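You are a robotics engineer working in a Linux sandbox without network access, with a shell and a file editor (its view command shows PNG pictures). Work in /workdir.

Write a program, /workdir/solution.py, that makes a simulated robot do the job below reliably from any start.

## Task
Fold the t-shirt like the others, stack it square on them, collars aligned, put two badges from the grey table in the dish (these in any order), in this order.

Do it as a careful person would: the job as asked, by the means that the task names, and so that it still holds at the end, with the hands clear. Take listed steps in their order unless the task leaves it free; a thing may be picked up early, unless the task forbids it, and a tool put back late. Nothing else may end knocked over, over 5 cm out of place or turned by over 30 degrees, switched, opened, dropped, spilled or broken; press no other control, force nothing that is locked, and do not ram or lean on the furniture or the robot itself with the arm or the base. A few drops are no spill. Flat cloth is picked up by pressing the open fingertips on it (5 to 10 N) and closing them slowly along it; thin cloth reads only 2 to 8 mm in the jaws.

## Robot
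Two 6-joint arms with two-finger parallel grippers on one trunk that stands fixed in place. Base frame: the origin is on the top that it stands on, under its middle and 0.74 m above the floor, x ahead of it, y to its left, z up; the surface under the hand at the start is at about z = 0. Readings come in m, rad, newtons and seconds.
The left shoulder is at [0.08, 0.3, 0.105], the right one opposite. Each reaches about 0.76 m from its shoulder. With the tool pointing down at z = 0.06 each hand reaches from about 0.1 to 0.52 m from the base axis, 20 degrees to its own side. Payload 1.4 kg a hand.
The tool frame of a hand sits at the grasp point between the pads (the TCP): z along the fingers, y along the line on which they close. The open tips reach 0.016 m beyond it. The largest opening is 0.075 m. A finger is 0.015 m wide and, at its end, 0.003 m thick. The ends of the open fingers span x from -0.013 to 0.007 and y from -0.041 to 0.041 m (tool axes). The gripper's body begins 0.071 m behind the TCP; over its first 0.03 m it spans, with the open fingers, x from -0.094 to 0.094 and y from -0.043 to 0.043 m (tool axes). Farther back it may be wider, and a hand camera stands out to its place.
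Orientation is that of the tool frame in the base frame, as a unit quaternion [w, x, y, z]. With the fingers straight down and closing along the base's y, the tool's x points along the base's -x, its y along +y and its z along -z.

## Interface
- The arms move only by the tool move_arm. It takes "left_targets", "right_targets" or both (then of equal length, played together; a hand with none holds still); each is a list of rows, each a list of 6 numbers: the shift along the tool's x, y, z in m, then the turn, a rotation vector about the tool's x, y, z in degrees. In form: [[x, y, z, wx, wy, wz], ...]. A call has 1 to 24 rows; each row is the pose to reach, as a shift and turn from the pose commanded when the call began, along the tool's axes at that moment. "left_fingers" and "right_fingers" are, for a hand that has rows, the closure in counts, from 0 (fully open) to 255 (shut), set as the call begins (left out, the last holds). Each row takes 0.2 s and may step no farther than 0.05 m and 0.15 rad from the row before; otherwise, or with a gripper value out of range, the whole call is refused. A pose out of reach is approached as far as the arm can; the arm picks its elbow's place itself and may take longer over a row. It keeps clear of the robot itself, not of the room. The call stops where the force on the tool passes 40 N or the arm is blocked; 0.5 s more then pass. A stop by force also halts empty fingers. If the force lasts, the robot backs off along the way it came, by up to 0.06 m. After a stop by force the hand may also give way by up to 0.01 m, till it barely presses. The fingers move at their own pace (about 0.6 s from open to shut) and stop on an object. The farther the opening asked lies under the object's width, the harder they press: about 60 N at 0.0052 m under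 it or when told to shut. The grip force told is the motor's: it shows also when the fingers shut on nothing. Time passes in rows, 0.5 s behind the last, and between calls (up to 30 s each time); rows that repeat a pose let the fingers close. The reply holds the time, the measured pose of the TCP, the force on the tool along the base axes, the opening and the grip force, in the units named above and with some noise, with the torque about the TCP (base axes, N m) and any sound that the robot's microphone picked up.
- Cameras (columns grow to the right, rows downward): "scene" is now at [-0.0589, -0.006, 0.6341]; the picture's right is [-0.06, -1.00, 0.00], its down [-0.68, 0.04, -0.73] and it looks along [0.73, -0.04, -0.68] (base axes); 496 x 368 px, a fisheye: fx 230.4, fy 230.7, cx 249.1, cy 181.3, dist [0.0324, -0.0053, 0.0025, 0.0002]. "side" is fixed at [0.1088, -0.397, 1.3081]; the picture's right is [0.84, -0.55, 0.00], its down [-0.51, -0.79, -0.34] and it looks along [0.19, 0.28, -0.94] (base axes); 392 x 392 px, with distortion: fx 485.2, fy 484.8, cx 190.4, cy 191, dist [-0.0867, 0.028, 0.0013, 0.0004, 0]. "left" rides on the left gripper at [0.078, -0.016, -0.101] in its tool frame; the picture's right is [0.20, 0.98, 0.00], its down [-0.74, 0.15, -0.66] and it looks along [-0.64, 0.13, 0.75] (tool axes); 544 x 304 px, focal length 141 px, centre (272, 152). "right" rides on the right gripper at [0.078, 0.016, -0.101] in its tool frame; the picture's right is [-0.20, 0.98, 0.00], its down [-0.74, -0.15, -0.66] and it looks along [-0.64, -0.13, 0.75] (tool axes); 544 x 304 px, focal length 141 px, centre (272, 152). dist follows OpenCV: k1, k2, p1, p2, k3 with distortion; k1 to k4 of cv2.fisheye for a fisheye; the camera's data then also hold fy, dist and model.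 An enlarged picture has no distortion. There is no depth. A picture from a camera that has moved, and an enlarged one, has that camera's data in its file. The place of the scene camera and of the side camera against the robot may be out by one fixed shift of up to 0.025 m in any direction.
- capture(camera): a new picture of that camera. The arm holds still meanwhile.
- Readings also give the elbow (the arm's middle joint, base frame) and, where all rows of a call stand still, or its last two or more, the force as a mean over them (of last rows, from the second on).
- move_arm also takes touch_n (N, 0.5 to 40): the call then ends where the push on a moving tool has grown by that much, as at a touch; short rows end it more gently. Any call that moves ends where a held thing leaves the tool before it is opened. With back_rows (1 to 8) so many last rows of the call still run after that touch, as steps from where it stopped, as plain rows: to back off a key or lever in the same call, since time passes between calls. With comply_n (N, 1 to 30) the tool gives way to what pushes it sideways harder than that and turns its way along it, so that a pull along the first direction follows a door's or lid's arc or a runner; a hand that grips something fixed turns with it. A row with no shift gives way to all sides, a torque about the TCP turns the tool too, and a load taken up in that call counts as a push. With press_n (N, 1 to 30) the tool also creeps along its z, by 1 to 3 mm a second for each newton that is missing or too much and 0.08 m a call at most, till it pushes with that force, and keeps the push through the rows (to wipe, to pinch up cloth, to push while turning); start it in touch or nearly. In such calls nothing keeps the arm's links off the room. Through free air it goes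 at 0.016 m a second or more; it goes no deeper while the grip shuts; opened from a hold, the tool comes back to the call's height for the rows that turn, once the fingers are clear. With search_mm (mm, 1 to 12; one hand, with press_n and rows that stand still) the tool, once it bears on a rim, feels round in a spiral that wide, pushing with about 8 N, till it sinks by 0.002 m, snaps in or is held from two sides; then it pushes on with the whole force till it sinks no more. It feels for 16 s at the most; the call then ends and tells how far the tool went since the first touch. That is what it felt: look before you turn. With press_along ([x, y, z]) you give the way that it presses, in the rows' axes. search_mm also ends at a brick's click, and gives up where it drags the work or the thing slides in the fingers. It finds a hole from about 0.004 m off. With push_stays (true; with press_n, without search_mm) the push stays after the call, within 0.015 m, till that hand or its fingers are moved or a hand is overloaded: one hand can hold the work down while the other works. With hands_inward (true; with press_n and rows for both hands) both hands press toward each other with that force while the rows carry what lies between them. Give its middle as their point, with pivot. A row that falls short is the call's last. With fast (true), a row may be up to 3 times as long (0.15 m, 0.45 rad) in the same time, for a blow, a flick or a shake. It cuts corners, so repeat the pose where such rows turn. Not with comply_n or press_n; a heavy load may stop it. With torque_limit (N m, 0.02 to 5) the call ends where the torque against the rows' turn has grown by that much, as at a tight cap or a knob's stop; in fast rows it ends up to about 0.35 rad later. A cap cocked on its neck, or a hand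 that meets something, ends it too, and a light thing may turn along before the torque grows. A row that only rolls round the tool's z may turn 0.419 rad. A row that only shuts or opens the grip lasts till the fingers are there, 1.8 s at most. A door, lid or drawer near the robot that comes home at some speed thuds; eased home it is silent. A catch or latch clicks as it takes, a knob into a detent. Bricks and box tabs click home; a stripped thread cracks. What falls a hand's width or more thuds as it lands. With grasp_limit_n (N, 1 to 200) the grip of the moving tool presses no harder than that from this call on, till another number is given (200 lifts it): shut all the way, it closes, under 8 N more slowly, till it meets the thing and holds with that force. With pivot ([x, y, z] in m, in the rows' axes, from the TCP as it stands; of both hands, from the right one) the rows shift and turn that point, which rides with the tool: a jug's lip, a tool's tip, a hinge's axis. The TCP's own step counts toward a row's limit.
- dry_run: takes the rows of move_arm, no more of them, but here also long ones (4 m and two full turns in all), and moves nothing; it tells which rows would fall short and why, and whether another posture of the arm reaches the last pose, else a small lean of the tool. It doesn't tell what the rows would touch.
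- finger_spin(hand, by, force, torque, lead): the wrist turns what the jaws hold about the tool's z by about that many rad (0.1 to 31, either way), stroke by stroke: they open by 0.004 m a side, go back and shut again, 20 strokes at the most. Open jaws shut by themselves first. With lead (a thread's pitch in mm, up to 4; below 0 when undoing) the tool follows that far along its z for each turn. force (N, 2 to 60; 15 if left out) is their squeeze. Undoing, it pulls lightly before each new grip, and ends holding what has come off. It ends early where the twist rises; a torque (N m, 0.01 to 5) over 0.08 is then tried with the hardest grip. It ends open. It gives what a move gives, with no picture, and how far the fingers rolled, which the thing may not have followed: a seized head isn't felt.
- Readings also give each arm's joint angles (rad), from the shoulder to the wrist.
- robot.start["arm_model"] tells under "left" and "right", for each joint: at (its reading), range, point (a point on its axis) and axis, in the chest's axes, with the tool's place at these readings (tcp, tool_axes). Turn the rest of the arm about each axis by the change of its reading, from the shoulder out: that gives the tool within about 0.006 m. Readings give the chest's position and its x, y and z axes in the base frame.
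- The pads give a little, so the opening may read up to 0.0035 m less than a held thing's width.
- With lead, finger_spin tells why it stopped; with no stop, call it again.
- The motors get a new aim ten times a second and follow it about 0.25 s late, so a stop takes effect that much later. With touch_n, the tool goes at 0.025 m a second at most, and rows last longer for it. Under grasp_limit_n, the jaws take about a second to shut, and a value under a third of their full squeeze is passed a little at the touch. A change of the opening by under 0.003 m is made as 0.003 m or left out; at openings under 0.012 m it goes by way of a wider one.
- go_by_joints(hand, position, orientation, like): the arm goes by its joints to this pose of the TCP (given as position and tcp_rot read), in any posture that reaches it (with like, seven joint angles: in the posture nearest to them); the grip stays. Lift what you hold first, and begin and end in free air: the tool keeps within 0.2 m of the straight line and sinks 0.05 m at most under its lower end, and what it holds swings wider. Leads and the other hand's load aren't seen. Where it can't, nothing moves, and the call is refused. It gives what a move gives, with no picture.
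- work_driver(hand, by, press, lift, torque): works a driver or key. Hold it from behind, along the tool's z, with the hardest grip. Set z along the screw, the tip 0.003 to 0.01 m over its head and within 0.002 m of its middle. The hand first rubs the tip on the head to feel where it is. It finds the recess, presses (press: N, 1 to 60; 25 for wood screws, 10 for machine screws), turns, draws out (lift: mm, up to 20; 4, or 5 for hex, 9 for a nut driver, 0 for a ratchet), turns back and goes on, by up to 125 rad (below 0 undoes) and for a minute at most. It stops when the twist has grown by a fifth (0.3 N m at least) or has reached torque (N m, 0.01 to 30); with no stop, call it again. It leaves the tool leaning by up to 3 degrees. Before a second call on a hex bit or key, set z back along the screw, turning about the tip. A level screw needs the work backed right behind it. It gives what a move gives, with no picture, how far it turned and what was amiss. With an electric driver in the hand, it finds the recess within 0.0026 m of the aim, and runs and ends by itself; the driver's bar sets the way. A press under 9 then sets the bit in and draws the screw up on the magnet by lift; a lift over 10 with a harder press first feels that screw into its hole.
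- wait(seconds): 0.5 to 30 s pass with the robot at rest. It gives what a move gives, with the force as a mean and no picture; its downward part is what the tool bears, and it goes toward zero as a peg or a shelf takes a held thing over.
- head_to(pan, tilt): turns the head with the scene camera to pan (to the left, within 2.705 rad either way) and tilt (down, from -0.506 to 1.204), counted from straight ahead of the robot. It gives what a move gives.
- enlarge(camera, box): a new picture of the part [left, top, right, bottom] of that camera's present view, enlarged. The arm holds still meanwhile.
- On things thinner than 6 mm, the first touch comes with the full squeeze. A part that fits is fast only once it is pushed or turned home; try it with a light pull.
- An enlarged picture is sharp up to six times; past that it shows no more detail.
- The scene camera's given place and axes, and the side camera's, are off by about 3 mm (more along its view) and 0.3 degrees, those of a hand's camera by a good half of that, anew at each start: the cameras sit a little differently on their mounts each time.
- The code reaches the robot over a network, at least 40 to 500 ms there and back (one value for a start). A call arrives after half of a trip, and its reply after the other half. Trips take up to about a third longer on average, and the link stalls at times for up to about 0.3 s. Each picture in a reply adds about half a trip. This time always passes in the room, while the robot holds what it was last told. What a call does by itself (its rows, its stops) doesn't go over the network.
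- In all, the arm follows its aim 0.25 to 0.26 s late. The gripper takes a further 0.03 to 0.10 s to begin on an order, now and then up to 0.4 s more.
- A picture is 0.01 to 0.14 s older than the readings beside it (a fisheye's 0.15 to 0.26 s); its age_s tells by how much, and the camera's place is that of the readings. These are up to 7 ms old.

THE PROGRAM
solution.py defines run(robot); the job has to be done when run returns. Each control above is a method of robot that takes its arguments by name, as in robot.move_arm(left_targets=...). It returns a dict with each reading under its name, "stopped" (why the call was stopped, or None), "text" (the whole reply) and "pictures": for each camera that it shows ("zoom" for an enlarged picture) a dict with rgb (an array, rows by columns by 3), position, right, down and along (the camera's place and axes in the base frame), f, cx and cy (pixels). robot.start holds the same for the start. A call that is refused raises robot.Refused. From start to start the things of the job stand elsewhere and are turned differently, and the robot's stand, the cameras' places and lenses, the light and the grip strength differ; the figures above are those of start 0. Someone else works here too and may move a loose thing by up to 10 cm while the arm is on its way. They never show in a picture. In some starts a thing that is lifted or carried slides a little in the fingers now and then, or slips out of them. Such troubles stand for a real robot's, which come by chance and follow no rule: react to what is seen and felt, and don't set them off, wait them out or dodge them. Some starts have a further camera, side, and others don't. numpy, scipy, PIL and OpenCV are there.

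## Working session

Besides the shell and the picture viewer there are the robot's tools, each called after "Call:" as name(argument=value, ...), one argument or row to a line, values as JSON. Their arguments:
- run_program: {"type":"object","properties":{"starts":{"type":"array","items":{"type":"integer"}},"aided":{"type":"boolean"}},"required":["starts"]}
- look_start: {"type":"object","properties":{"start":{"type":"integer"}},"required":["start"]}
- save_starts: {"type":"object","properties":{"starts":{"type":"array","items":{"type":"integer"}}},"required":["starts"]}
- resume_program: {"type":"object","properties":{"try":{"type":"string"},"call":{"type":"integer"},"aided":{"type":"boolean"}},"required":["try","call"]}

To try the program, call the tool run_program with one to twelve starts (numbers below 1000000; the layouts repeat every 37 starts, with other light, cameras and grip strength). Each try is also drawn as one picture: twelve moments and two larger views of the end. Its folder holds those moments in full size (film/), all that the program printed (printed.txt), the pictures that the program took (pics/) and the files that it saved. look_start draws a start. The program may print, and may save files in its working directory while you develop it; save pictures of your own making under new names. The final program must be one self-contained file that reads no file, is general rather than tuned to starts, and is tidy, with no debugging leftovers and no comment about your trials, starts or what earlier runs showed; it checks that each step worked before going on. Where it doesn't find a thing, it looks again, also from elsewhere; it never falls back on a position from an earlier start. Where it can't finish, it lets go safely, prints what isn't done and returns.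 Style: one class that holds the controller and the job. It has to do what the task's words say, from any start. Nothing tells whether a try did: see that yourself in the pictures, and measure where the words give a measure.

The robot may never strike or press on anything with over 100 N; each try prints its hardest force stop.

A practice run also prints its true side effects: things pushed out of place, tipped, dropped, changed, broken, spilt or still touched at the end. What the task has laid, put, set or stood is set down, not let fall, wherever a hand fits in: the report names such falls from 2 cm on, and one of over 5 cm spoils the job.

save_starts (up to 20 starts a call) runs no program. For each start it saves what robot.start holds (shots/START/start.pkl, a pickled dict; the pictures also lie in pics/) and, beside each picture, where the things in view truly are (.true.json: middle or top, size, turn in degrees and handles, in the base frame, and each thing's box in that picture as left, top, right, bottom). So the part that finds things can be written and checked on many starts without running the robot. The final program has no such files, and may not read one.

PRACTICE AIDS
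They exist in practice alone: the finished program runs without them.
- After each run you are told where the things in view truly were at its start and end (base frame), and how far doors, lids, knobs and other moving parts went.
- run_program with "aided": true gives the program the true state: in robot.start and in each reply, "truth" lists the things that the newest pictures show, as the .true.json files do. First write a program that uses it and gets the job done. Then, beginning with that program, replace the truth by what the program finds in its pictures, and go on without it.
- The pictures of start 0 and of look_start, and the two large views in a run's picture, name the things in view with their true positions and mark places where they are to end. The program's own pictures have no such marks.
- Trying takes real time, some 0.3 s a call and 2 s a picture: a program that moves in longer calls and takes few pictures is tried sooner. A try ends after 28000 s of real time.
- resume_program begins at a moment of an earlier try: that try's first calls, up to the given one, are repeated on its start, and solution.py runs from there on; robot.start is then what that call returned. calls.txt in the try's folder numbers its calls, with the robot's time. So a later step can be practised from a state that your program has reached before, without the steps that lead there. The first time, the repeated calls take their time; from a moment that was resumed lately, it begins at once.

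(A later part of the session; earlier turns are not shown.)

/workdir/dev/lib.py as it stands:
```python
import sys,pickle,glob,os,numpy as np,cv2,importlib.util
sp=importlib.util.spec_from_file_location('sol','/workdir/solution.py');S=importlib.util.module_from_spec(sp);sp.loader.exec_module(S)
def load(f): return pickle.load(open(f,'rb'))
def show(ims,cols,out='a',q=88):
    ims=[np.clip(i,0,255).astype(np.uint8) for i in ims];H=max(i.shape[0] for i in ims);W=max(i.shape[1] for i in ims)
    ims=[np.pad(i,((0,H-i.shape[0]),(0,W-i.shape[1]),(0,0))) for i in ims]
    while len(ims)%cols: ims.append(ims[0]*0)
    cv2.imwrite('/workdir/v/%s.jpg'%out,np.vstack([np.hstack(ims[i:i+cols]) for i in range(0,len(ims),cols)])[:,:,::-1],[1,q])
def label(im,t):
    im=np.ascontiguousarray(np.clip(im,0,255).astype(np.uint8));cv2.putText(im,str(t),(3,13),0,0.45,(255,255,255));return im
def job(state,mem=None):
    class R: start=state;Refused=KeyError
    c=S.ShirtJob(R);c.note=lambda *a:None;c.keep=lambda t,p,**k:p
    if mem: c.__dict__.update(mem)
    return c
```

Call:
run_program(
  starts=[15,16,17,19,23,24,28,30,31,32,33,35],
  aided=true,
)

```text
start 15: the program ran to its end; ended at 597 s after 398 calls; force stops 0; side effects: none; picture: runs/061_start15/film.png
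truly, at the start (base frame, m): yellow t-shirt middle [0.405, 0.165, 0.022], its own corners (two of the hem, then the upper outer ends) [[0.458, 0.182, 0.003], [0.4, 0.16, 0.002], [0.38, 0.231, 0.001], [0.433, 0.046, 0.002]], the middle of its top edge [0.354, 0.137, 0.002], 22% lying open; badge middle [0.538, -0.196, 0.008], turned 137.0 degrees; badge dish top [0.252, -0.226, 0.004], turned 128.0 degrees; badge middle [0.504, -0.104, 0.008], turned -70.0 degrees; folded yellow t-shirt middle [0.379, 0.425, 0.052], turned 65.0 degrees; folded yellow t-shirt middle [0.373, 0.42, 0.031], turned 66.0 degrees; folded yellow t-shirt middle [0.381, 0.422, 0.01], turned 64.0 degrees; dish middle [0.252, -0.226, 0.015], turned 128.0 degrees
truly, at the end (base frame, m): yellow t-shirt middle [0.372, 0.419, 0.077], its own corners (two of the hem, then the upper outer ends) [[0.349, 0.446, 0.068], [0.339, 0.453, 0.079], [0.358, 0.482, 0.079], [0.308, 0.412, 0.082]], the middle of its top edge [0.264, 0.461, 0.06], 29% lying open; badge middle [0.232, -0.208, 0.012], turned -144.0 degrees; badge dish top [0.255, -0.227, 0.004], turned 127.0 degrees; badge middle [0.266, -0.249, 0.012], turned -140.0 degrees; folded yellow t-shirt middle [0.375, 0.422, 0.052], turned 68.0 degrees; folded yellow t-shirt middle [0.375, 0.421, 0.031], turned 69.0 degrees; folded yellow t-shirt middle [0.376, 0.421, 0.01], turned 69.0 degrees; dish middle [0.255, -0.227, 0.015], turned 127.0 degrees

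start 16: the program ran to its end; ended at 278 s after 245 calls; force stops 0; side effects: none; picture: runs/061_start16/film.png
truly, at the start (base frame, m): yellow t-shirt middle [0.346, 0.157, 0.022], its own corners (two of the hem, then the upper outer ends) [[0.392, 0.19, 0.002], [0.342, 0.151, 0.002], [0.302, 0.213, 0.001], [0.409, 0.055, 0.011]], the middle of its top edge [0.306, 0.115, 0.002], 22% lying open; badge middle [0.209, -0.146, 0.008], turned 172.0 degrees; badge dish top [0.34, -0.113, 0.004], turned -91.0 degrees; badge middle [0.419, 0.035, 0.008], turned 168.0 degrees; folded yellow t-shirt middle [0.337, 0.487, 0.052], turned 106.0 degrees; folded yellow t-shirt middle [0.332, 0.479, 0.031], turned 107.0 degrees; dish middle [0.34, -0.113, 0.015], turned -91.0 degrees; folded yellow t-shirt middle [0.335, 0.484, 0.01], turned 104.0 degrees
truly, at the end (base frame, m): yellow t-shirt middle [0.346, 0.157, 0.022], its own corners (two of the hem, then the upper outer ends) [[0.392, 0.19, 0.002], [0.342, 0.151, 0.002], [0.302, 0.213, 0.001], [0.409, 0.055, 0.011]], the middle of its top edge [0.306, 0.115, 0.002], 22% lying open; badge middle [0.209, -0.146, 0.008], turned 172.0 degrees; badge dish top [0.34, -0.113, 0.004], turned -91.0 degrees; badge middle [0.419, 0.035, 0.008], turned 168.0 degrees; folded yellow t-shirt middle [0.337, 0.487, 0.052], turned 106.0 degrees; folded yellow t-shirt middle [0.332, 0.479, 0.031], turned 107.0 degrees; folded yellow t-shirt middle [0.335, 0.484, 0.01], turned 104.0 degrees
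clear_table: the dish and the two badges were not all found
clear_table: the dish and the two badges were not all found
clear_table: the dish and the two badges were not all found
fold_and_stack: the dish and the two badges were not all found
Not done: the shirt is not folded and stacked.
return_dish: the dish and the two badges were not all found
return_dish: the dish and the two badges were not all found
return_dish: the dish and the two badges were not all found
Not done: the dish is not back in its place.
put_badges: the dish and the two badges were not all found
put_badges: the dish and the two badges were not all found
put_badges: the dish and the two badges were not all found
Not done: the two badges are not in the dish.

start 17: the program ran to its end; ended at 685 s after 362 calls; force stops 0; side effects: none; picture: runs/061_start17/film.png
truly, at the start (base frame, m): yellow t-shirt middle [0.35, 0.209, 0.022], its own corners (two of the hem, then the upper outer ends) [[0.398, 0.238, 0.003], [0.347, 0.203, 0.002], [0.311, 0.267, 0.001], [0.406, 0.099, 0.002]], the middle of its top edge [0.308, 0.169, 0.002], 22% lying open; badge middle [0.24, 0.022, 0.008], turned -14.0 degrees; badge dish top [0.383, -0.138, 0.004], turned 115.0 degrees; badge middle [0.457, 0.0, 0.008], turned 127.0 degrees; dish middle [0.383, -0.138, 0.015], turned 115.0 degrees; folded yellow t-shirt middle [0.303, 0.599, 0.052], turned 122.0 degrees; folded yellow t-shirt middle [0.302, 0.596, 0.031], turned 123.0 degrees; folded yellow t-shirt middle [0.303, 0.605, 0.01], turned 121.0 degrees
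truly, at the end (base frame, m): yellow t-shirt middle [0.306, 0.61, 0.076], its own corners (two of the hem, then the upper outer ends) [[0.25, 0.55, 0.075], [0.262, 0.591, 0.073], [0.246, 0.606, 0.075], [0.325, 0.559, 0.071]], the middle of its top edge [0.22, 0.536, 0.065], 30% lying open; badge middle [0.367, -0.118, 0.012], turned 26.0 degrees; badge dish top [0.377, -0.142, 0.004], turned 115.0 degrees; badge middle [0.388, -0.164, 0.012], turned 24.0 degrees; folded yellow t-shirt middle [0.306, 0.604, 0.052], turned 123.0 degrees; folded yellow t-shirt middle [0.302, 0.603, 0.031], turned 123.0 degrees; folded yellow t-shirt middle [0.305, 0.605, 0.01], turned 122.0 degrees; dish middle [0.377, -0.142, 0.015], turned 115.0 degrees

start 19: the program ran to its end; ended at 811 s after 485 calls; force stops 0; side effects: none; picture: runs/061_start19/film.png
truly, at the start (base frame, m): yellow t-shirt middle [0.343, -0.053, 0.022], its own corners (two of the hem, then the upper outer ends) [[0.382, -0.012, 0.003], [0.342, -0.06, 0.002], [0.29, -0.008, 0.001], [0.428, -0.143, 0.001]], the middle of its top edge [0.314, -0.103, 0.002], 22% lying open; badge middle [0.415, -0.306, 0.008], turned -14.0 degrees; badge dish top [0.121, -0.564, 0.004], turned -54.0 degrees; badge middle [0.252, -0.22, 0.008], turned -27.0 degrees; folded yellow t-shirt middle [0.33, 0.223, 0.052], turned 72.0 degrees; folded yellow t-shirt middle [0.325, 0.222, 0.031], turned 73.0 degrees; folded yellow t-shirt middle [0.332, 0.224, 0.01], turned 70.0 degrees; dish middle [0.121, -0.564, 0.015], turned -54.0 degrees; fire extinguisher middle [0.801, 0.459, 0.07], turned 0.0 degrees
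truly, at the end (base frame, m): yellow t-shirt middle [0.338, 0.227, 0.077], its own corners (two of the hem, then the upper outer ends) [[0.282, 0.227, 0.077], [0.278, 0.283, 0.074], [0.323, 0.292, 0.074], [0.271, 0.195, 0.08]], the middle of its top edge [0.234, 0.268, 0.064], 31% lying open; badge middle [0.133, -0.59, 0.012], turned -142.0 degrees; badge dish top [0.121, -0.564, 0.004], turned -54.0 degrees; badge middle [0.105, -0.542, 0.012], turned -146.0 degrees; folded yellow t-shirt middle [0.336, 0.231, 0.052], turned 77.0 degrees; folded yellow t-shirt middle [0.336, 0.237, 0.031], turned 76.0 degrees; folded yellow t-shirt middle [0.339, 0.236, 0.01], turned 76.0 degrees; dish middle [0.121, -0.564, 0.015], turned -54.0 degrees

start 23: the program ran to its end; ended at 505 s after 339 calls; force stops 0; side effects: none; picture: runs/061_start23/film.png
truly, at the start (base frame, m): yellow t-shirt middle [0.364, 0.117, 0.022], its own corners (two of the hem, then the upper outer ends) [[0.419, 0.117, 0.003], [0.358, 0.113, 0.002], [0.359, 0.187, 0.001], [0.356, -0.006, 0.002]], the middle of its top edge [0.307, 0.104, 0.002], 22% lying open; badge middle [0.412, -0.217, 0.008], turned -53.0 degrees; badge dish top [0.212, -0.242, 0.004], turned 65.0 degrees; badge middle [0.424, -0.029, 0.008], turned -94.0 degrees; dish middle [0.212, -0.242, 0.015], turned 65.0 degrees; folded yellow t-shirt middle [0.331, 0.506, 0.052], turned 83.0 degrees; folded yellow t-shirt middle [0.325, 0.506, 0.031], turned 85.0 degrees; folded yellow t-shirt middle [0.332, 0.513, 0.01], turned 82.0 degrees
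truly, at the end (base frame, m): yellow t-shirt middle [0.33, 0.513, 0.075], its own corners (two of the hem, then the upper outer ends) [[0.265, 0.51, 0.088], [0.279, 0.54, 0.075], [0.302, 0.554, 0.071], [0.254, 0.493, 0.087]], the middle of its top edge [0.229, 0.532, 0.064], 29% lying open; badge middle [0.19, -0.261, 0.012], turned 153.0 degrees; badge dish top [0.207, -0.24, 0.004], turned 65.0 degrees; badge middle [0.216, -0.217, 0.012], turned -25.0 degrees; folded yellow t-shirt middle [0.337, 0.51, 0.052], turned 83.0 degrees; folded yellow t-shirt middle [0.334, 0.511, 0.031], turned 84.0 degrees; folded yellow t-shirt middle [0.337, 0.509, 0.01], turned 84.0 degrees; dish middle [0.207, -0.24, 0.015], turned 65.0 degrees

start 24: the program ran to its end; ended at 424 s after 294 calls; force stops 0; side effects: none; picture: runs/061_start24/film.png
truly, at the start (base frame, m): yellow t-shirt middle [0.36, 0.194, 0.022], its own corners (two of the hem, then the upper outer ends) [[0.398, 0.235, 0.003], [0.359, 0.187, 0.002], [0.307, 0.239, 0.001], [0.445, 0.104, 0.002]], the middle of its top edge [0.331, 0.144, 0.002], 22% lying open; badge middle [0.302, -0.251, 0.008], turned 142.0 degrees; badge dish top [0.375, -0.068, 0.004], turned 156.0 degrees; badge middle [0.222, -0.136, 0.008], turned 120.0 degrees; dish middle [0.375, -0.068, 0.015], turned 156.0 degrees; folded yellow t-shirt middle [0.338, 0.579, 0.052], turned 115.0 degrees; folded yellow t-shirt middle [0.335, 0.577, 0.031], turned 116.0 degrees; folded yellow t-shirt middle [0.337, 0.583, 0.01], turned 113.0 degrees
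truly, at the end (base frame, m): yellow t-shirt middle [0.343, 0.566, 0.078], its own corners (two of the hem, then the upper outer ends) [[0.293, 0.547, 0.068], [0.281, 0.555, 0.067], [0.297, 0.583, 0.083], [0.342, 0.492, 0.082]], the middle of its top edge [0.243, 0.522, 0.064], 27% lying open; badge middle [0.353, -0.064, 0.012], turned 65.0 degrees; badge dish top [0.376, -0.073, 0.004], turned 155.0 degrees; badge middle [0.403, -0.08, 0.012], turned -116.0 degrees; folded yellow t-shirt middle [0.337, 0.563, 0.052], turned 112.0 degrees; folded yellow t-shirt middle [0.33, 0.562, 0.031], turned 113.0 degrees; folded yellow t-shirt middle [0.333, 0.564, 0.01], turned 112.0 degrees; dish middle [0.376, -0.073, 0.015], turned 155.0 degrees

start 28: the program ran to its end; ended at 754 s after 495 calls; force stops 0; side effects: none; picture: runs/061_start28/film.png
truly, at the start (base frame, m): yellow t-shirt middle [0.361, 0.221, 0.022], its own corners (two of the hem, then the upper outer ends) [[0.415, 0.235, 0.003], [0.356, 0.216, 0.002], [0.341, 0.288, 0.001], [0.383, 0.1, 0.002]], the middle of its top edge [0.31, 0.195, 0.002], 22% lying open; badge middle [0.491, -0.043, 0.008], turned 160.0 degrees; badge dish top [0.477, -0.173, 0.004], turned -134.0 degrees; badge middle [0.239, 0.092, 0.008], turned -28.0 degrees; dish middle [0.477, -0.173, 0.015], turned -134.0 degrees; folded yellow t-shirt middle [0.341, 0.486, 0.052], turned 84.0 degrees; folded yellow t-shirt middle [0.335, 0.485, 0.031], turned 86.0 degrees; folded yellow t-shirt middle [0.341, 0.493, 0.01], turned 83.0 degrees
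truly, at the end (base frame, m): yellow t-shirt middle [0.341, 0.496, 0.076], its own corners (two of the hem, then the upper outer ends) [[0.242, 0.468, 0.067], [0.303, 0.534, 0.067], [0.313, 0.542, 0.073], [0.295, 0.537, 0.088]], the middle of its top edge [0.23, 0.499, 0.063], 29% lying open; badge middle [0.453, -0.184, 0.012], turned 134.0 degrees; badge dish top [0.474, -0.168, 0.004], turned -133.0 degrees; badge middle [0.488, -0.149, 0.012], turned 137.0 degrees; folded yellow t-shirt middle [0.346, 0.495, 0.052], turned 80.0 degrees; folded yellow t-shirt middle [0.343, 0.498, 0.031], turned 83.0 degrees; folded yellow t-shirt middle [0.346, 0.498, 0.01], turned 81.0 degrees

start 30: the program ran to its end; ended at 783 s after 476 calls; force stops 0; side effects: none; picture: runs/061_start30/film.png
truly, at the start (base frame, m): yellow t-shirt middle [0.256, 0.242, 0.022], its own corners (two of the hem, then the upper outer ends) [[0.31, 0.256, 0.003], [0.251, 0.237, 0.002], [0.235, 0.309, 0.001], [0.278, 0.121, 0.002]], the middle of its top edge [0.205, 0.216, 0.002], 22% lying open; badge middle [0.171, -0.006, 0.008], turned -156.0 degrees; badge dish top [0.26, -0.275, 0.004], turned 85.0 degrees; badge middle [0.127, -0.132, 0.008], turned -142.0 degrees; dish middle [0.26, -0.275, 0.015], turned 85.0 degrees; folded yellow t-shirt middle [0.355, 0.616, 0.052], turned 60.0 degrees; folded yellow t-shirt middle [0.35, 0.61, 0.031], turned 61.0 degrees; folded yellow t-shirt middle [0.358, 0.613, 0.01], turned 59.0 degrees
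truly, at the end (base frame, m): yellow t-shirt middle [0.336, 0.61, 0.076], its own corners (two of the hem, then the upper outer ends) [[0.278, 0.623, 0.071], [0.319, 0.638, 0.075], [0.352, 0.663, 0.076], [0.293, 0.638, 0.079]], the middle of its top edge [0.249, 0.679, 0.064], 30% lying open; badge middle [0.257, -0.297, 0.012], turned 176.0 degrees; badge dish top [0.262, -0.272, 0.004], turned 86.0 degrees; badge middle [0.261, -0.243, 0.012], turned 179.0 degrees; dish middle [0.262, -0.272, 0.015], turned 86.0 degrees; folded yellow t-shirt middle [0.337, 0.611, 0.052], turned 54.0 degrees; folded yellow t-shirt middle [0.338, 0.607, 0.031], turned 53.0 degrees; folded yellow t-shirt middle [0.341, 0.605, 0.01], turned 53.0 degrees

start 31: the program ran to its end; ended at 439 s after 279 calls; force stops 0; side effects: none; picture: runs/061_start31/film.png
truly, at the start (base frame, m): yellow t-shirt middle [0.347, 0.141, 0.022], its own corners (two of the hem, then the upper outer ends) [[0.394, 0.17, 0.003], [0.344, 0.135, 0.002], [0.307, 0.199, 0.001], [0.405, 0.032, 0.002]], the middle of its top edge [0.306, 0.101, 0.002], 22% lying open; badge middle [0.455, -0.353, 0.008], turned -59.0 degrees; badge dish top [0.245, -0.096, 0.004], turned -163.0 degrees; badge middle [0.171, -0.218, 0.008], turned 156.0 degrees; folded yellow t-shirt middle [0.329, 0.396, 0.052], turned 118.0 degrees; folded yellow t-shirt middle [0.327, 0.394, 0.031], turned 119.0 degrees; folded yellow t-shirt middle [0.329, 0.402, 0.01], turned 116.0 degrees; dish middle [0.245, -0.096, 0.015], turned -163.0 degrees
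truly, at the end (base frame, m): yellow t-shirt middle [0.328, 0.399, 0.077], its own corners (two of the hem, then the upper outer ends) [[0.291, 0.371, 0.081], [0.255, 0.361, 0.07], [0.307, 0.414, 0.071], [0.323, 0.306, 0.075]], the middle of its top edge [0.227, 0.358, 0.067], 29% lying open; badge middle [0.266, -0.091, 0.012], turned -72.0 degrees; badge dish top [0.243, -0.101, 0.004], turned -161.0 degrees; badge middle [0.22, -0.111, 0.012], turned 115.0 degrees; folded yellow t-shirt middle [0.329, 0.4, 0.052], turned 119.0 degrees; folded yellow t-shirt middle [0.327, 0.398, 0.031], turned 120.0 degrees; folded yellow t-shirt middle [0.331, 0.4, 0.01], turned 118.0 degrees

start 32: the program ran to its end; ended at 246 s after 209 calls; force stops 0; side effects: none; picture: runs/061_start32/film.png
truly, at the start (base frame, m): yellow t-shirt middle [0.305, 0.205, 0.022], its own corners (two of the hem, then the upper outer ends) [[0.355, 0.229, 0.003], [0.301, 0.199, 0.002], [0.271, 0.267, 0.001], [0.351, 0.091, 0.002]], the middle of its top edge [0.26, 0.169, 0.002], 22% lying open; badge middle [0.105, -0.022, 0.008], turned 169.0 degrees; badge dish top [0.249, -0.271, 0.004], turned -29.0 degrees; badge middle [0.526, -0.247, 0.008], turned 24.0 degrees; folded yellow t-shirt middle [0.397, 0.446, 0.052], turned 66.0 degrees; folded yellow t-shirt middle [0.392, 0.441, 0.031], turned 67.0 degrees; folded yellow t-shirt middle [0.399, 0.443, 0.01], turned 64.0 degrees; dish middle [0.249, -0.271, 0.015], turned -29.0 degrees
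truly, at the end (base frame, m): yellow t-shirt middle [0.305, 0.205, 0.022], its own corners (two of the hem, then the upper outer ends) [[0.355, 0.229, 0.003], [0.301, 0.199, 0.002], [0.271, 0.267, 0.001], [0.351, 0.091, 0.002]], the middle of its top edge [0.26, 0.169, 0.002], 22% lying open; badge middle [0.105, -0.022, 0.008], turned 169.0 degrees; badge dish top [0.249, -0.271, 0.004], turned -29.0 degrees; badge middle [0.526, -0.247, 0.008], turned 24.0 degrees; folded yellow t-shirt middle [0.397, 0.446, 0.052], turned 66.0 degrees; folded yellow t-shirt middle [0.392, 0.441, 0.031], turned 67.0 degrees; folded yellow t-shirt middle [0.399, 0.443, 0.01], turned 64.0 degrees; dish middle [0.249, -0.271, 0.015], turned -29.0 degrees
clear_table: the dish and the two badges were not all found
clear_table: the dish and the two badges were not all found
clear_table: the dish and the two badges were not all found
fold_and_stack: the dish and the two badges were not all found
Not done: the shirt is not folded and stacked.
return_dish: the dish and the two badges were not all found
return_dish: the dish and the two badges were not all found
return_dish: the dish and the two badges were not all found
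Not done: the dish is not back in its place.
put_badges: the dish and the two badges were not all found
put_badges: the dish and the two badges were not all found
put_badges: the dish and the two badges were not all found
Not done: the two badges are not in the dish.

start 33: the program ran to its end; ended at 432 s after 287 calls; force stops 0; side effects: none; picture: runs/061_start33/film.png
truly, at the start (base frame, m): yellow t-shirt middle [0.404, -0.077, 0.022], its own corners (two of the hem, then the upper outer ends) [[0.46, -0.073, 0.003], [0.398, -0.081, 0.002], [0.396, -0.007, 0.001], [0.404, -0.2, 0.002]], the middle of its top edge [0.349, -0.093, 0.002], 22% lying open; badge middle [0.437, -0.516, 0.008], turned 126.0 degrees; badge dish top [0.015, -0.509, 0.004], turned -115.0 degrees; badge middle [0.219, -0.372, 0.008], turned -90.0 degrees; folded yellow t-shirt middle [0.305, 0.247, 0.052], turned 116.0 degrees; folded yellow t-shirt middle [0.303, 0.244, 0.031], turned 118.0 degrees; folded yellow t-shirt middle [0.305, 0.253, 0.01], turned 115.0 degrees; dish middle [0.015, -0.509, 0.015], turned -115.0 degrees
truly, at the end (base frame, m): yellow t-shirt middle [0.296, 0.247, 0.077], its own corners (two of the hem, then the upper outer ends) [[0.256, 0.245, 0.067], [0.248, 0.266, 0.082], [0.25, 0.248, 0.07], [0.269, 0.203, 0.078]], the middle of its top edge [0.193, 0.213, 0.064], 29% lying open; badge middle [0.025, -0.483, 0.012], turned -22.0 degrees; badge dish top [0.015, -0.509, 0.004], turned -115.0 degrees; badge middle [0.005, -0.53, 0.012], turned 158.0 degrees; folded yellow t-shirt middle [0.294, 0.247, 0.031], turned 109.0 degrees; folded yellow t-shirt middle [0.294, 0.247, 0.01], turned 109.0 degrees; dish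 middle [0.015, -0.509, 0.015], turned -115.0 degrees

start 35: the program ran to its end; ended at 601 s after 366 calls; force stops 0; side effects: none; picture: runs/061_start35/film.png
truly, at the start (base frame, m): yellow t-shirt middle [0.28, 0.182, 0.022], its own corners (two of the hem, then the upper outer ends) [[0.334, 0.195, 0.003], [0.275, 0.177, 0.002], [0.26, 0.25, 0.001], [0.301, 0.061, 0.002]], the middle of its top edge [0.228, 0.157, 0.002], 22% lying open; badge middle [0.253, -0.235, 0.008], turned 108.0 degrees; badge dish top [0.322, -0.075, 0.004], turned -28.0 degrees; badge middle [0.47, -0.165, 0.008], turned -6.0 degrees; folded yellow t-shirt middle [0.295, 0.469, 0.052], turned 100.0 degrees; folded yellow t-shirt middle [0.289, 0.458, 0.031], turned 101.0 degrees; folded yellow t-shirt middle [0.293, 0.465, 0.01], turned 99.0 degrees; dish middle [0.322, -0.075, 0.015], turned -28.0 degrees
truly, at the end (base frame, m): yellow t-shirt middle [0.302, 0.46, 0.076], its own corners (two of the hem, then the upper outer ends) [[0.239, 0.408, 0.087], [0.236, 0.469, 0.07], [0.257, 0.5, 0.071], [0.261, 0.442, 0.079]], the middle of its top edge [0.19, 0.445, 0.064], 30% lying open; badge middle [0.346, -0.083, 0.012], turned 60.0 degrees; badge dish top [0.325, -0.074, 0.004], turned -29.0 degrees; badge middle [0.3, -0.058, 0.012], turned 61.0 degrees; folded yellow t-shirt middle [0.301, 0.46, 0.052], turned 98.0 degrees; folded yellow t-shirt middle [0.298, 0.451, 0.031], turned 99.0 degrees; folded yellow t-shirt middle [0.301, 0.452, 0.01], turned 98.0 degrees; dish middle [0.325, -0.074, 0.015], turned -29.0 degrees
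```

```bash
cd /workdir/dev; cat fv.py; python3 fv.py a 061 15 17 19 23 24 28 30 31 33 35; for s in 15 17 19 23 24 28 30 31 33 35; do echo == $s; grep -E "package|stacked|FAIL|trouble|unfolded" ../runs/061_start$s/log.txt | cut -c1-170 | sed -e 's/\[\[.*//' ; done
```

```text
# fv.py out run starts... : flat shirt, after hem corners, strip, hanging hem, package, stack
from lib import *
import re
out,run=sys.argv[1:3];ims=[]
def top(f,Z=1.0):
    pic,st,mem,_=load(f)
    g=np.stack(np.meshgrid(np.arange(0.62,0.08,-0.002/Z),np.arange(mem['middle']+0.26,mem['middle']-0.26,-0.002/Z),indexing='ij'),-1)
    im=S.sample(pic,np.dstack([g,np.full(g.shape[:2],0.004)]));return np.clip(im*(150/max(np.median(im),40)),0,255)
for s in sys.argv[3:]:
    d='/workdir/runs/%s_start%s/'%(run,s);log=open(d+'log.txt').read()
    fs=sorted(glob.glob(d+'k*.pkl'),key=lambda f:int(os.path.basename(f)[1:].split('_')[0]))
    sh=[(f,load(f)[1]['time_s']) for f in fs if 'shirt' in f]
    T=lambda key:[float(m) for m in re.findall(r'\[ *(\d+)\|[^\]]*\] '+key,log)]
    near=lambda t:min(sh,key=lambda q:abs(q[1]-t))[0]
    ts=T('unfolded')[-1:]+[t for t in T('profile') if t>=T('unfolded')[-1]][2:4]+T('strip')[-1:]+T('hem -?0')[-1:]+T('package')[-1:]
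    row=[label(top(near(t)),s+' '+os.path.basename(near(t))[:3]) for t in ts]
    st=[f for f in fs if 'stack' in f]
    if st:
        im=load(st[-1])[0]['rgb'];h,w=im.shape[:2];im=im[h//6:-h//6,w//5:-w//5];row.append(cv2.resize(im*(150/max(np.median(im),40)),(260,270),interpolation=cv2.INTER_AREA))
    ims+=(row+[row[0]*0]*7)[:7]
show(ims,7,out)
== 15
[  302| 1259|213] unfolded 213
[  390| 1626|276] package [0.365, 0.02, 0.0] 0.231 0.18 fill 0.98 bulge 0.007 letters 0.124 -0.006 -0.096 0.003 0.003 
[  441| 1691|300] package [0.365, 0.021, 0.0] 0.231 0.182 fill 0.976 bulge 0.007 letters 0.124 -0.007 -0.095 0.003 0.003 
[  474| 1880|318] stacked 0.0 [-0.012, -0.001, 0.023] [0.396, 0.278, 0.059] [(0.388, 0.275, 0.03), (0.388, 0.271, 0.05), (0.396, 0.277, 0.03)] 
== 17
[  316| 1099|173] unfolded 173
[  435| 1577|239] package [0.335, 0.006, 0.05] 0.222 0.194 fill 0.967 bulge 0.008 letters 0.119 -0.008 0.083 0.003 0.003 
[  493| 1645|262] package [0.335, 0.006, 0.04] 0.222 0.195 fill 0.968 bulge 0.008 letters 0.119 -0.008 0.095 0.003 0.003 
[  529| 1866|279] stacked 0.0 [-0.008, 0.008, -0.066] [0.4, 0.268, -0.033] [(0.396, 0.27, -0.05), (0.392, 0.269, -0.03), (0.399, 0.267, -0.05)] 
== 19
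[  497| 2037|303] unfolded 303
[  596| 2339|366] package [0.357, -0.046, -0.07] 0.224 0.199 fill 0.958 bulge 0.007 letters 0.118 0.004 -0.012 0.003 0.003 
[  654| 2397|395] package [0.357, -0.046, -0.07] 0.224 0.2 fill 0.958 bulge 0.007 letters 0.118 0.004 -0.013 0.003 0.003 
[  686| 2525|413] stacked 0.0 [-0.006, 0.005, -0.095] [0.398, 0.236, -0.157] [(0.386, 0.245, -0.17), (0.386, 0.245, -0.16), (0.394, 0.237, -0.16)] 
== 23
[  209|  796|154] unfolded 154
[  298| 1199|216] package [0.351, -0.028, -0.05] 0.218 0.182 fill 0.98 bulge 0.006 letters 0.12 0.009 -0.058 0.003 0.003 
[  350| 1261|241] package [0.35, -0.028, -0.05] 0.218 0.182 fill 0.979 bulge 0.006 letters 0.121 0.009 -0.052 0.003 0.003 
[  382| 1473|259] stacked 0.0 [-0.017, 0.0, 0.062] [0.39, 0.257, 0.019] [(0.383, 0.255, 0.02), (0.379, 0.253, 0.05), (0.387, 0.257, 0.02)] 
== 24
[  182|  541|140] unfolded 140
[  264|  930|202] package [0.385, 0.017, 0.06] 0.222 0.175 fill 0.965 bulge 0.007 letters 0.125 0.004 -0.043 0.002 0.003 
[  301|  978|217] package [0.385, 0.017, 0.06] 0.222 0.175 fill 0.965 bulge 0.007 letters 0.125 0.003 -0.042 0.002 0.003 
[  334| 1195|235] stacked 0.0 [-0.009, 0.003, 0.083] [0.389, 0.276, -0.092] [(0.382, 0.28, -0.1), (0.378, 0.28, -0.09), (0.385, 0.276, -0.1)] 
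== 28
[  445| 1895|299] unfolded 299
[  537| 2189|361] package [0.361, 0.017, -0.1] 0.222 0.173 fill 0.981 bulge 0.006 letters 0.12 -0.003 0.018 0.003 0.003 
[  587| 2258|385] package [0.361, 0.016, -0.09] 0.222 0.173 fill 0.981 bulge 0.007 letters 0.12 -0.003 0.008 0.003 0.003 
[  614| 2374|403] stacked 0.0 [-0.018, -0.003, 0.057] [0.392, 0.257, -0.007] [(0.391, 0.258, -0.02), (0.385, 0.254, 0.02), (0.392, 0.257, -0.02)] 
== 30
[  435| 1922|273] unfolded 273
[  526| 2224|335] package [0.344, 0.075, 0.1] 0.222 0.193 fill 0.974 bulge 0.014 letters 0.118 0.0 -0.207 0.003 0.003 
[  616| 2335|379] package [0.344, 0.075, 0.1] 0.222 0.194 fill 0.973 bulge 0.014 letters 0.118 0.0 -0.209 0.003 0.003 
[  654| 2517|397] stacked 0.0 [-0.012, -0.002, 0.036] [0.404, 0.329, -0.053] [(0.4, 0.333, -0.07), (0.396, 0.333, -0.07), (0.405, 0.329, -0.07)] 
== 31
[  177|  555|125] unfolded 125
[  274|  995|187] package [0.338, -0.016, -0.04] 0.216 0.185 fill 0.985 bulge 0.005 letters 0.123 0.009 -0.016 0.003 0.003 
[  306| 1041|201] package [0.338, -0.016, -0.04] 0.216 0.185 fill 0.986 bulge 0.005 letters 0.123 0.009 -0.012 0.003 0.003 
[  339| 1264|219] stacked 0.0 [-0.01, 0.008, -0.139] [0.377, 0.247, 0.087] [(0.369, 0.243, 0.07), (0.365, 0.237, 0.12), (0.372, 0.247, 0.09)] 
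== 33
[  178|  764|128] unfolded 128
[  272| 1181|191] package [0.379, -0.048, 0.04] 0.222 0.187 fill 0.986 bulge 0.002 letters 0.12 -0.005 -0.074 0.003 0.003 
[  334| 1261|226] package [0.379, -0.048, 0.04] 0.222 0.187 fill 0.986 bulge 0.002 letters 0.12 -0.005 -0.076 0.003 0.003 
[  371| 1511|244] stacked 0.0 [-0.011, 0.005, 0.001] [0.382, 0.268, 0.037] [(0.379, 0.268, 0.02), (0.379, 0.268, 0.02), (0.382, 0.265, 0.02)] 
== 35
[  297| 1177|188] unfolded 188
[  394| 1550|250] package [0.348, 0.089, 0.14] 0.22 0.19 fill 0.953 bulge 0.007 letters 0.126 0.015 -0.059 0.002 0.003 
[  454| 1618|277] package [0.348, 0.088, 0.15] 0.22 0.191 fill 0.954 bulge 0.008 letters 0.126 0.015 -0.073 0.002 0.003 
[  486| 1784|295] stacked 0.0 [-0.015, -0.009, 0.088] [0.397, 0.339, 0.005] [(0.391, 0.341, -0.02), (0.389, 0.337, 0.02), (0.397, 0.34, 0.0)] 
```

View /workdir/v/a.jpg

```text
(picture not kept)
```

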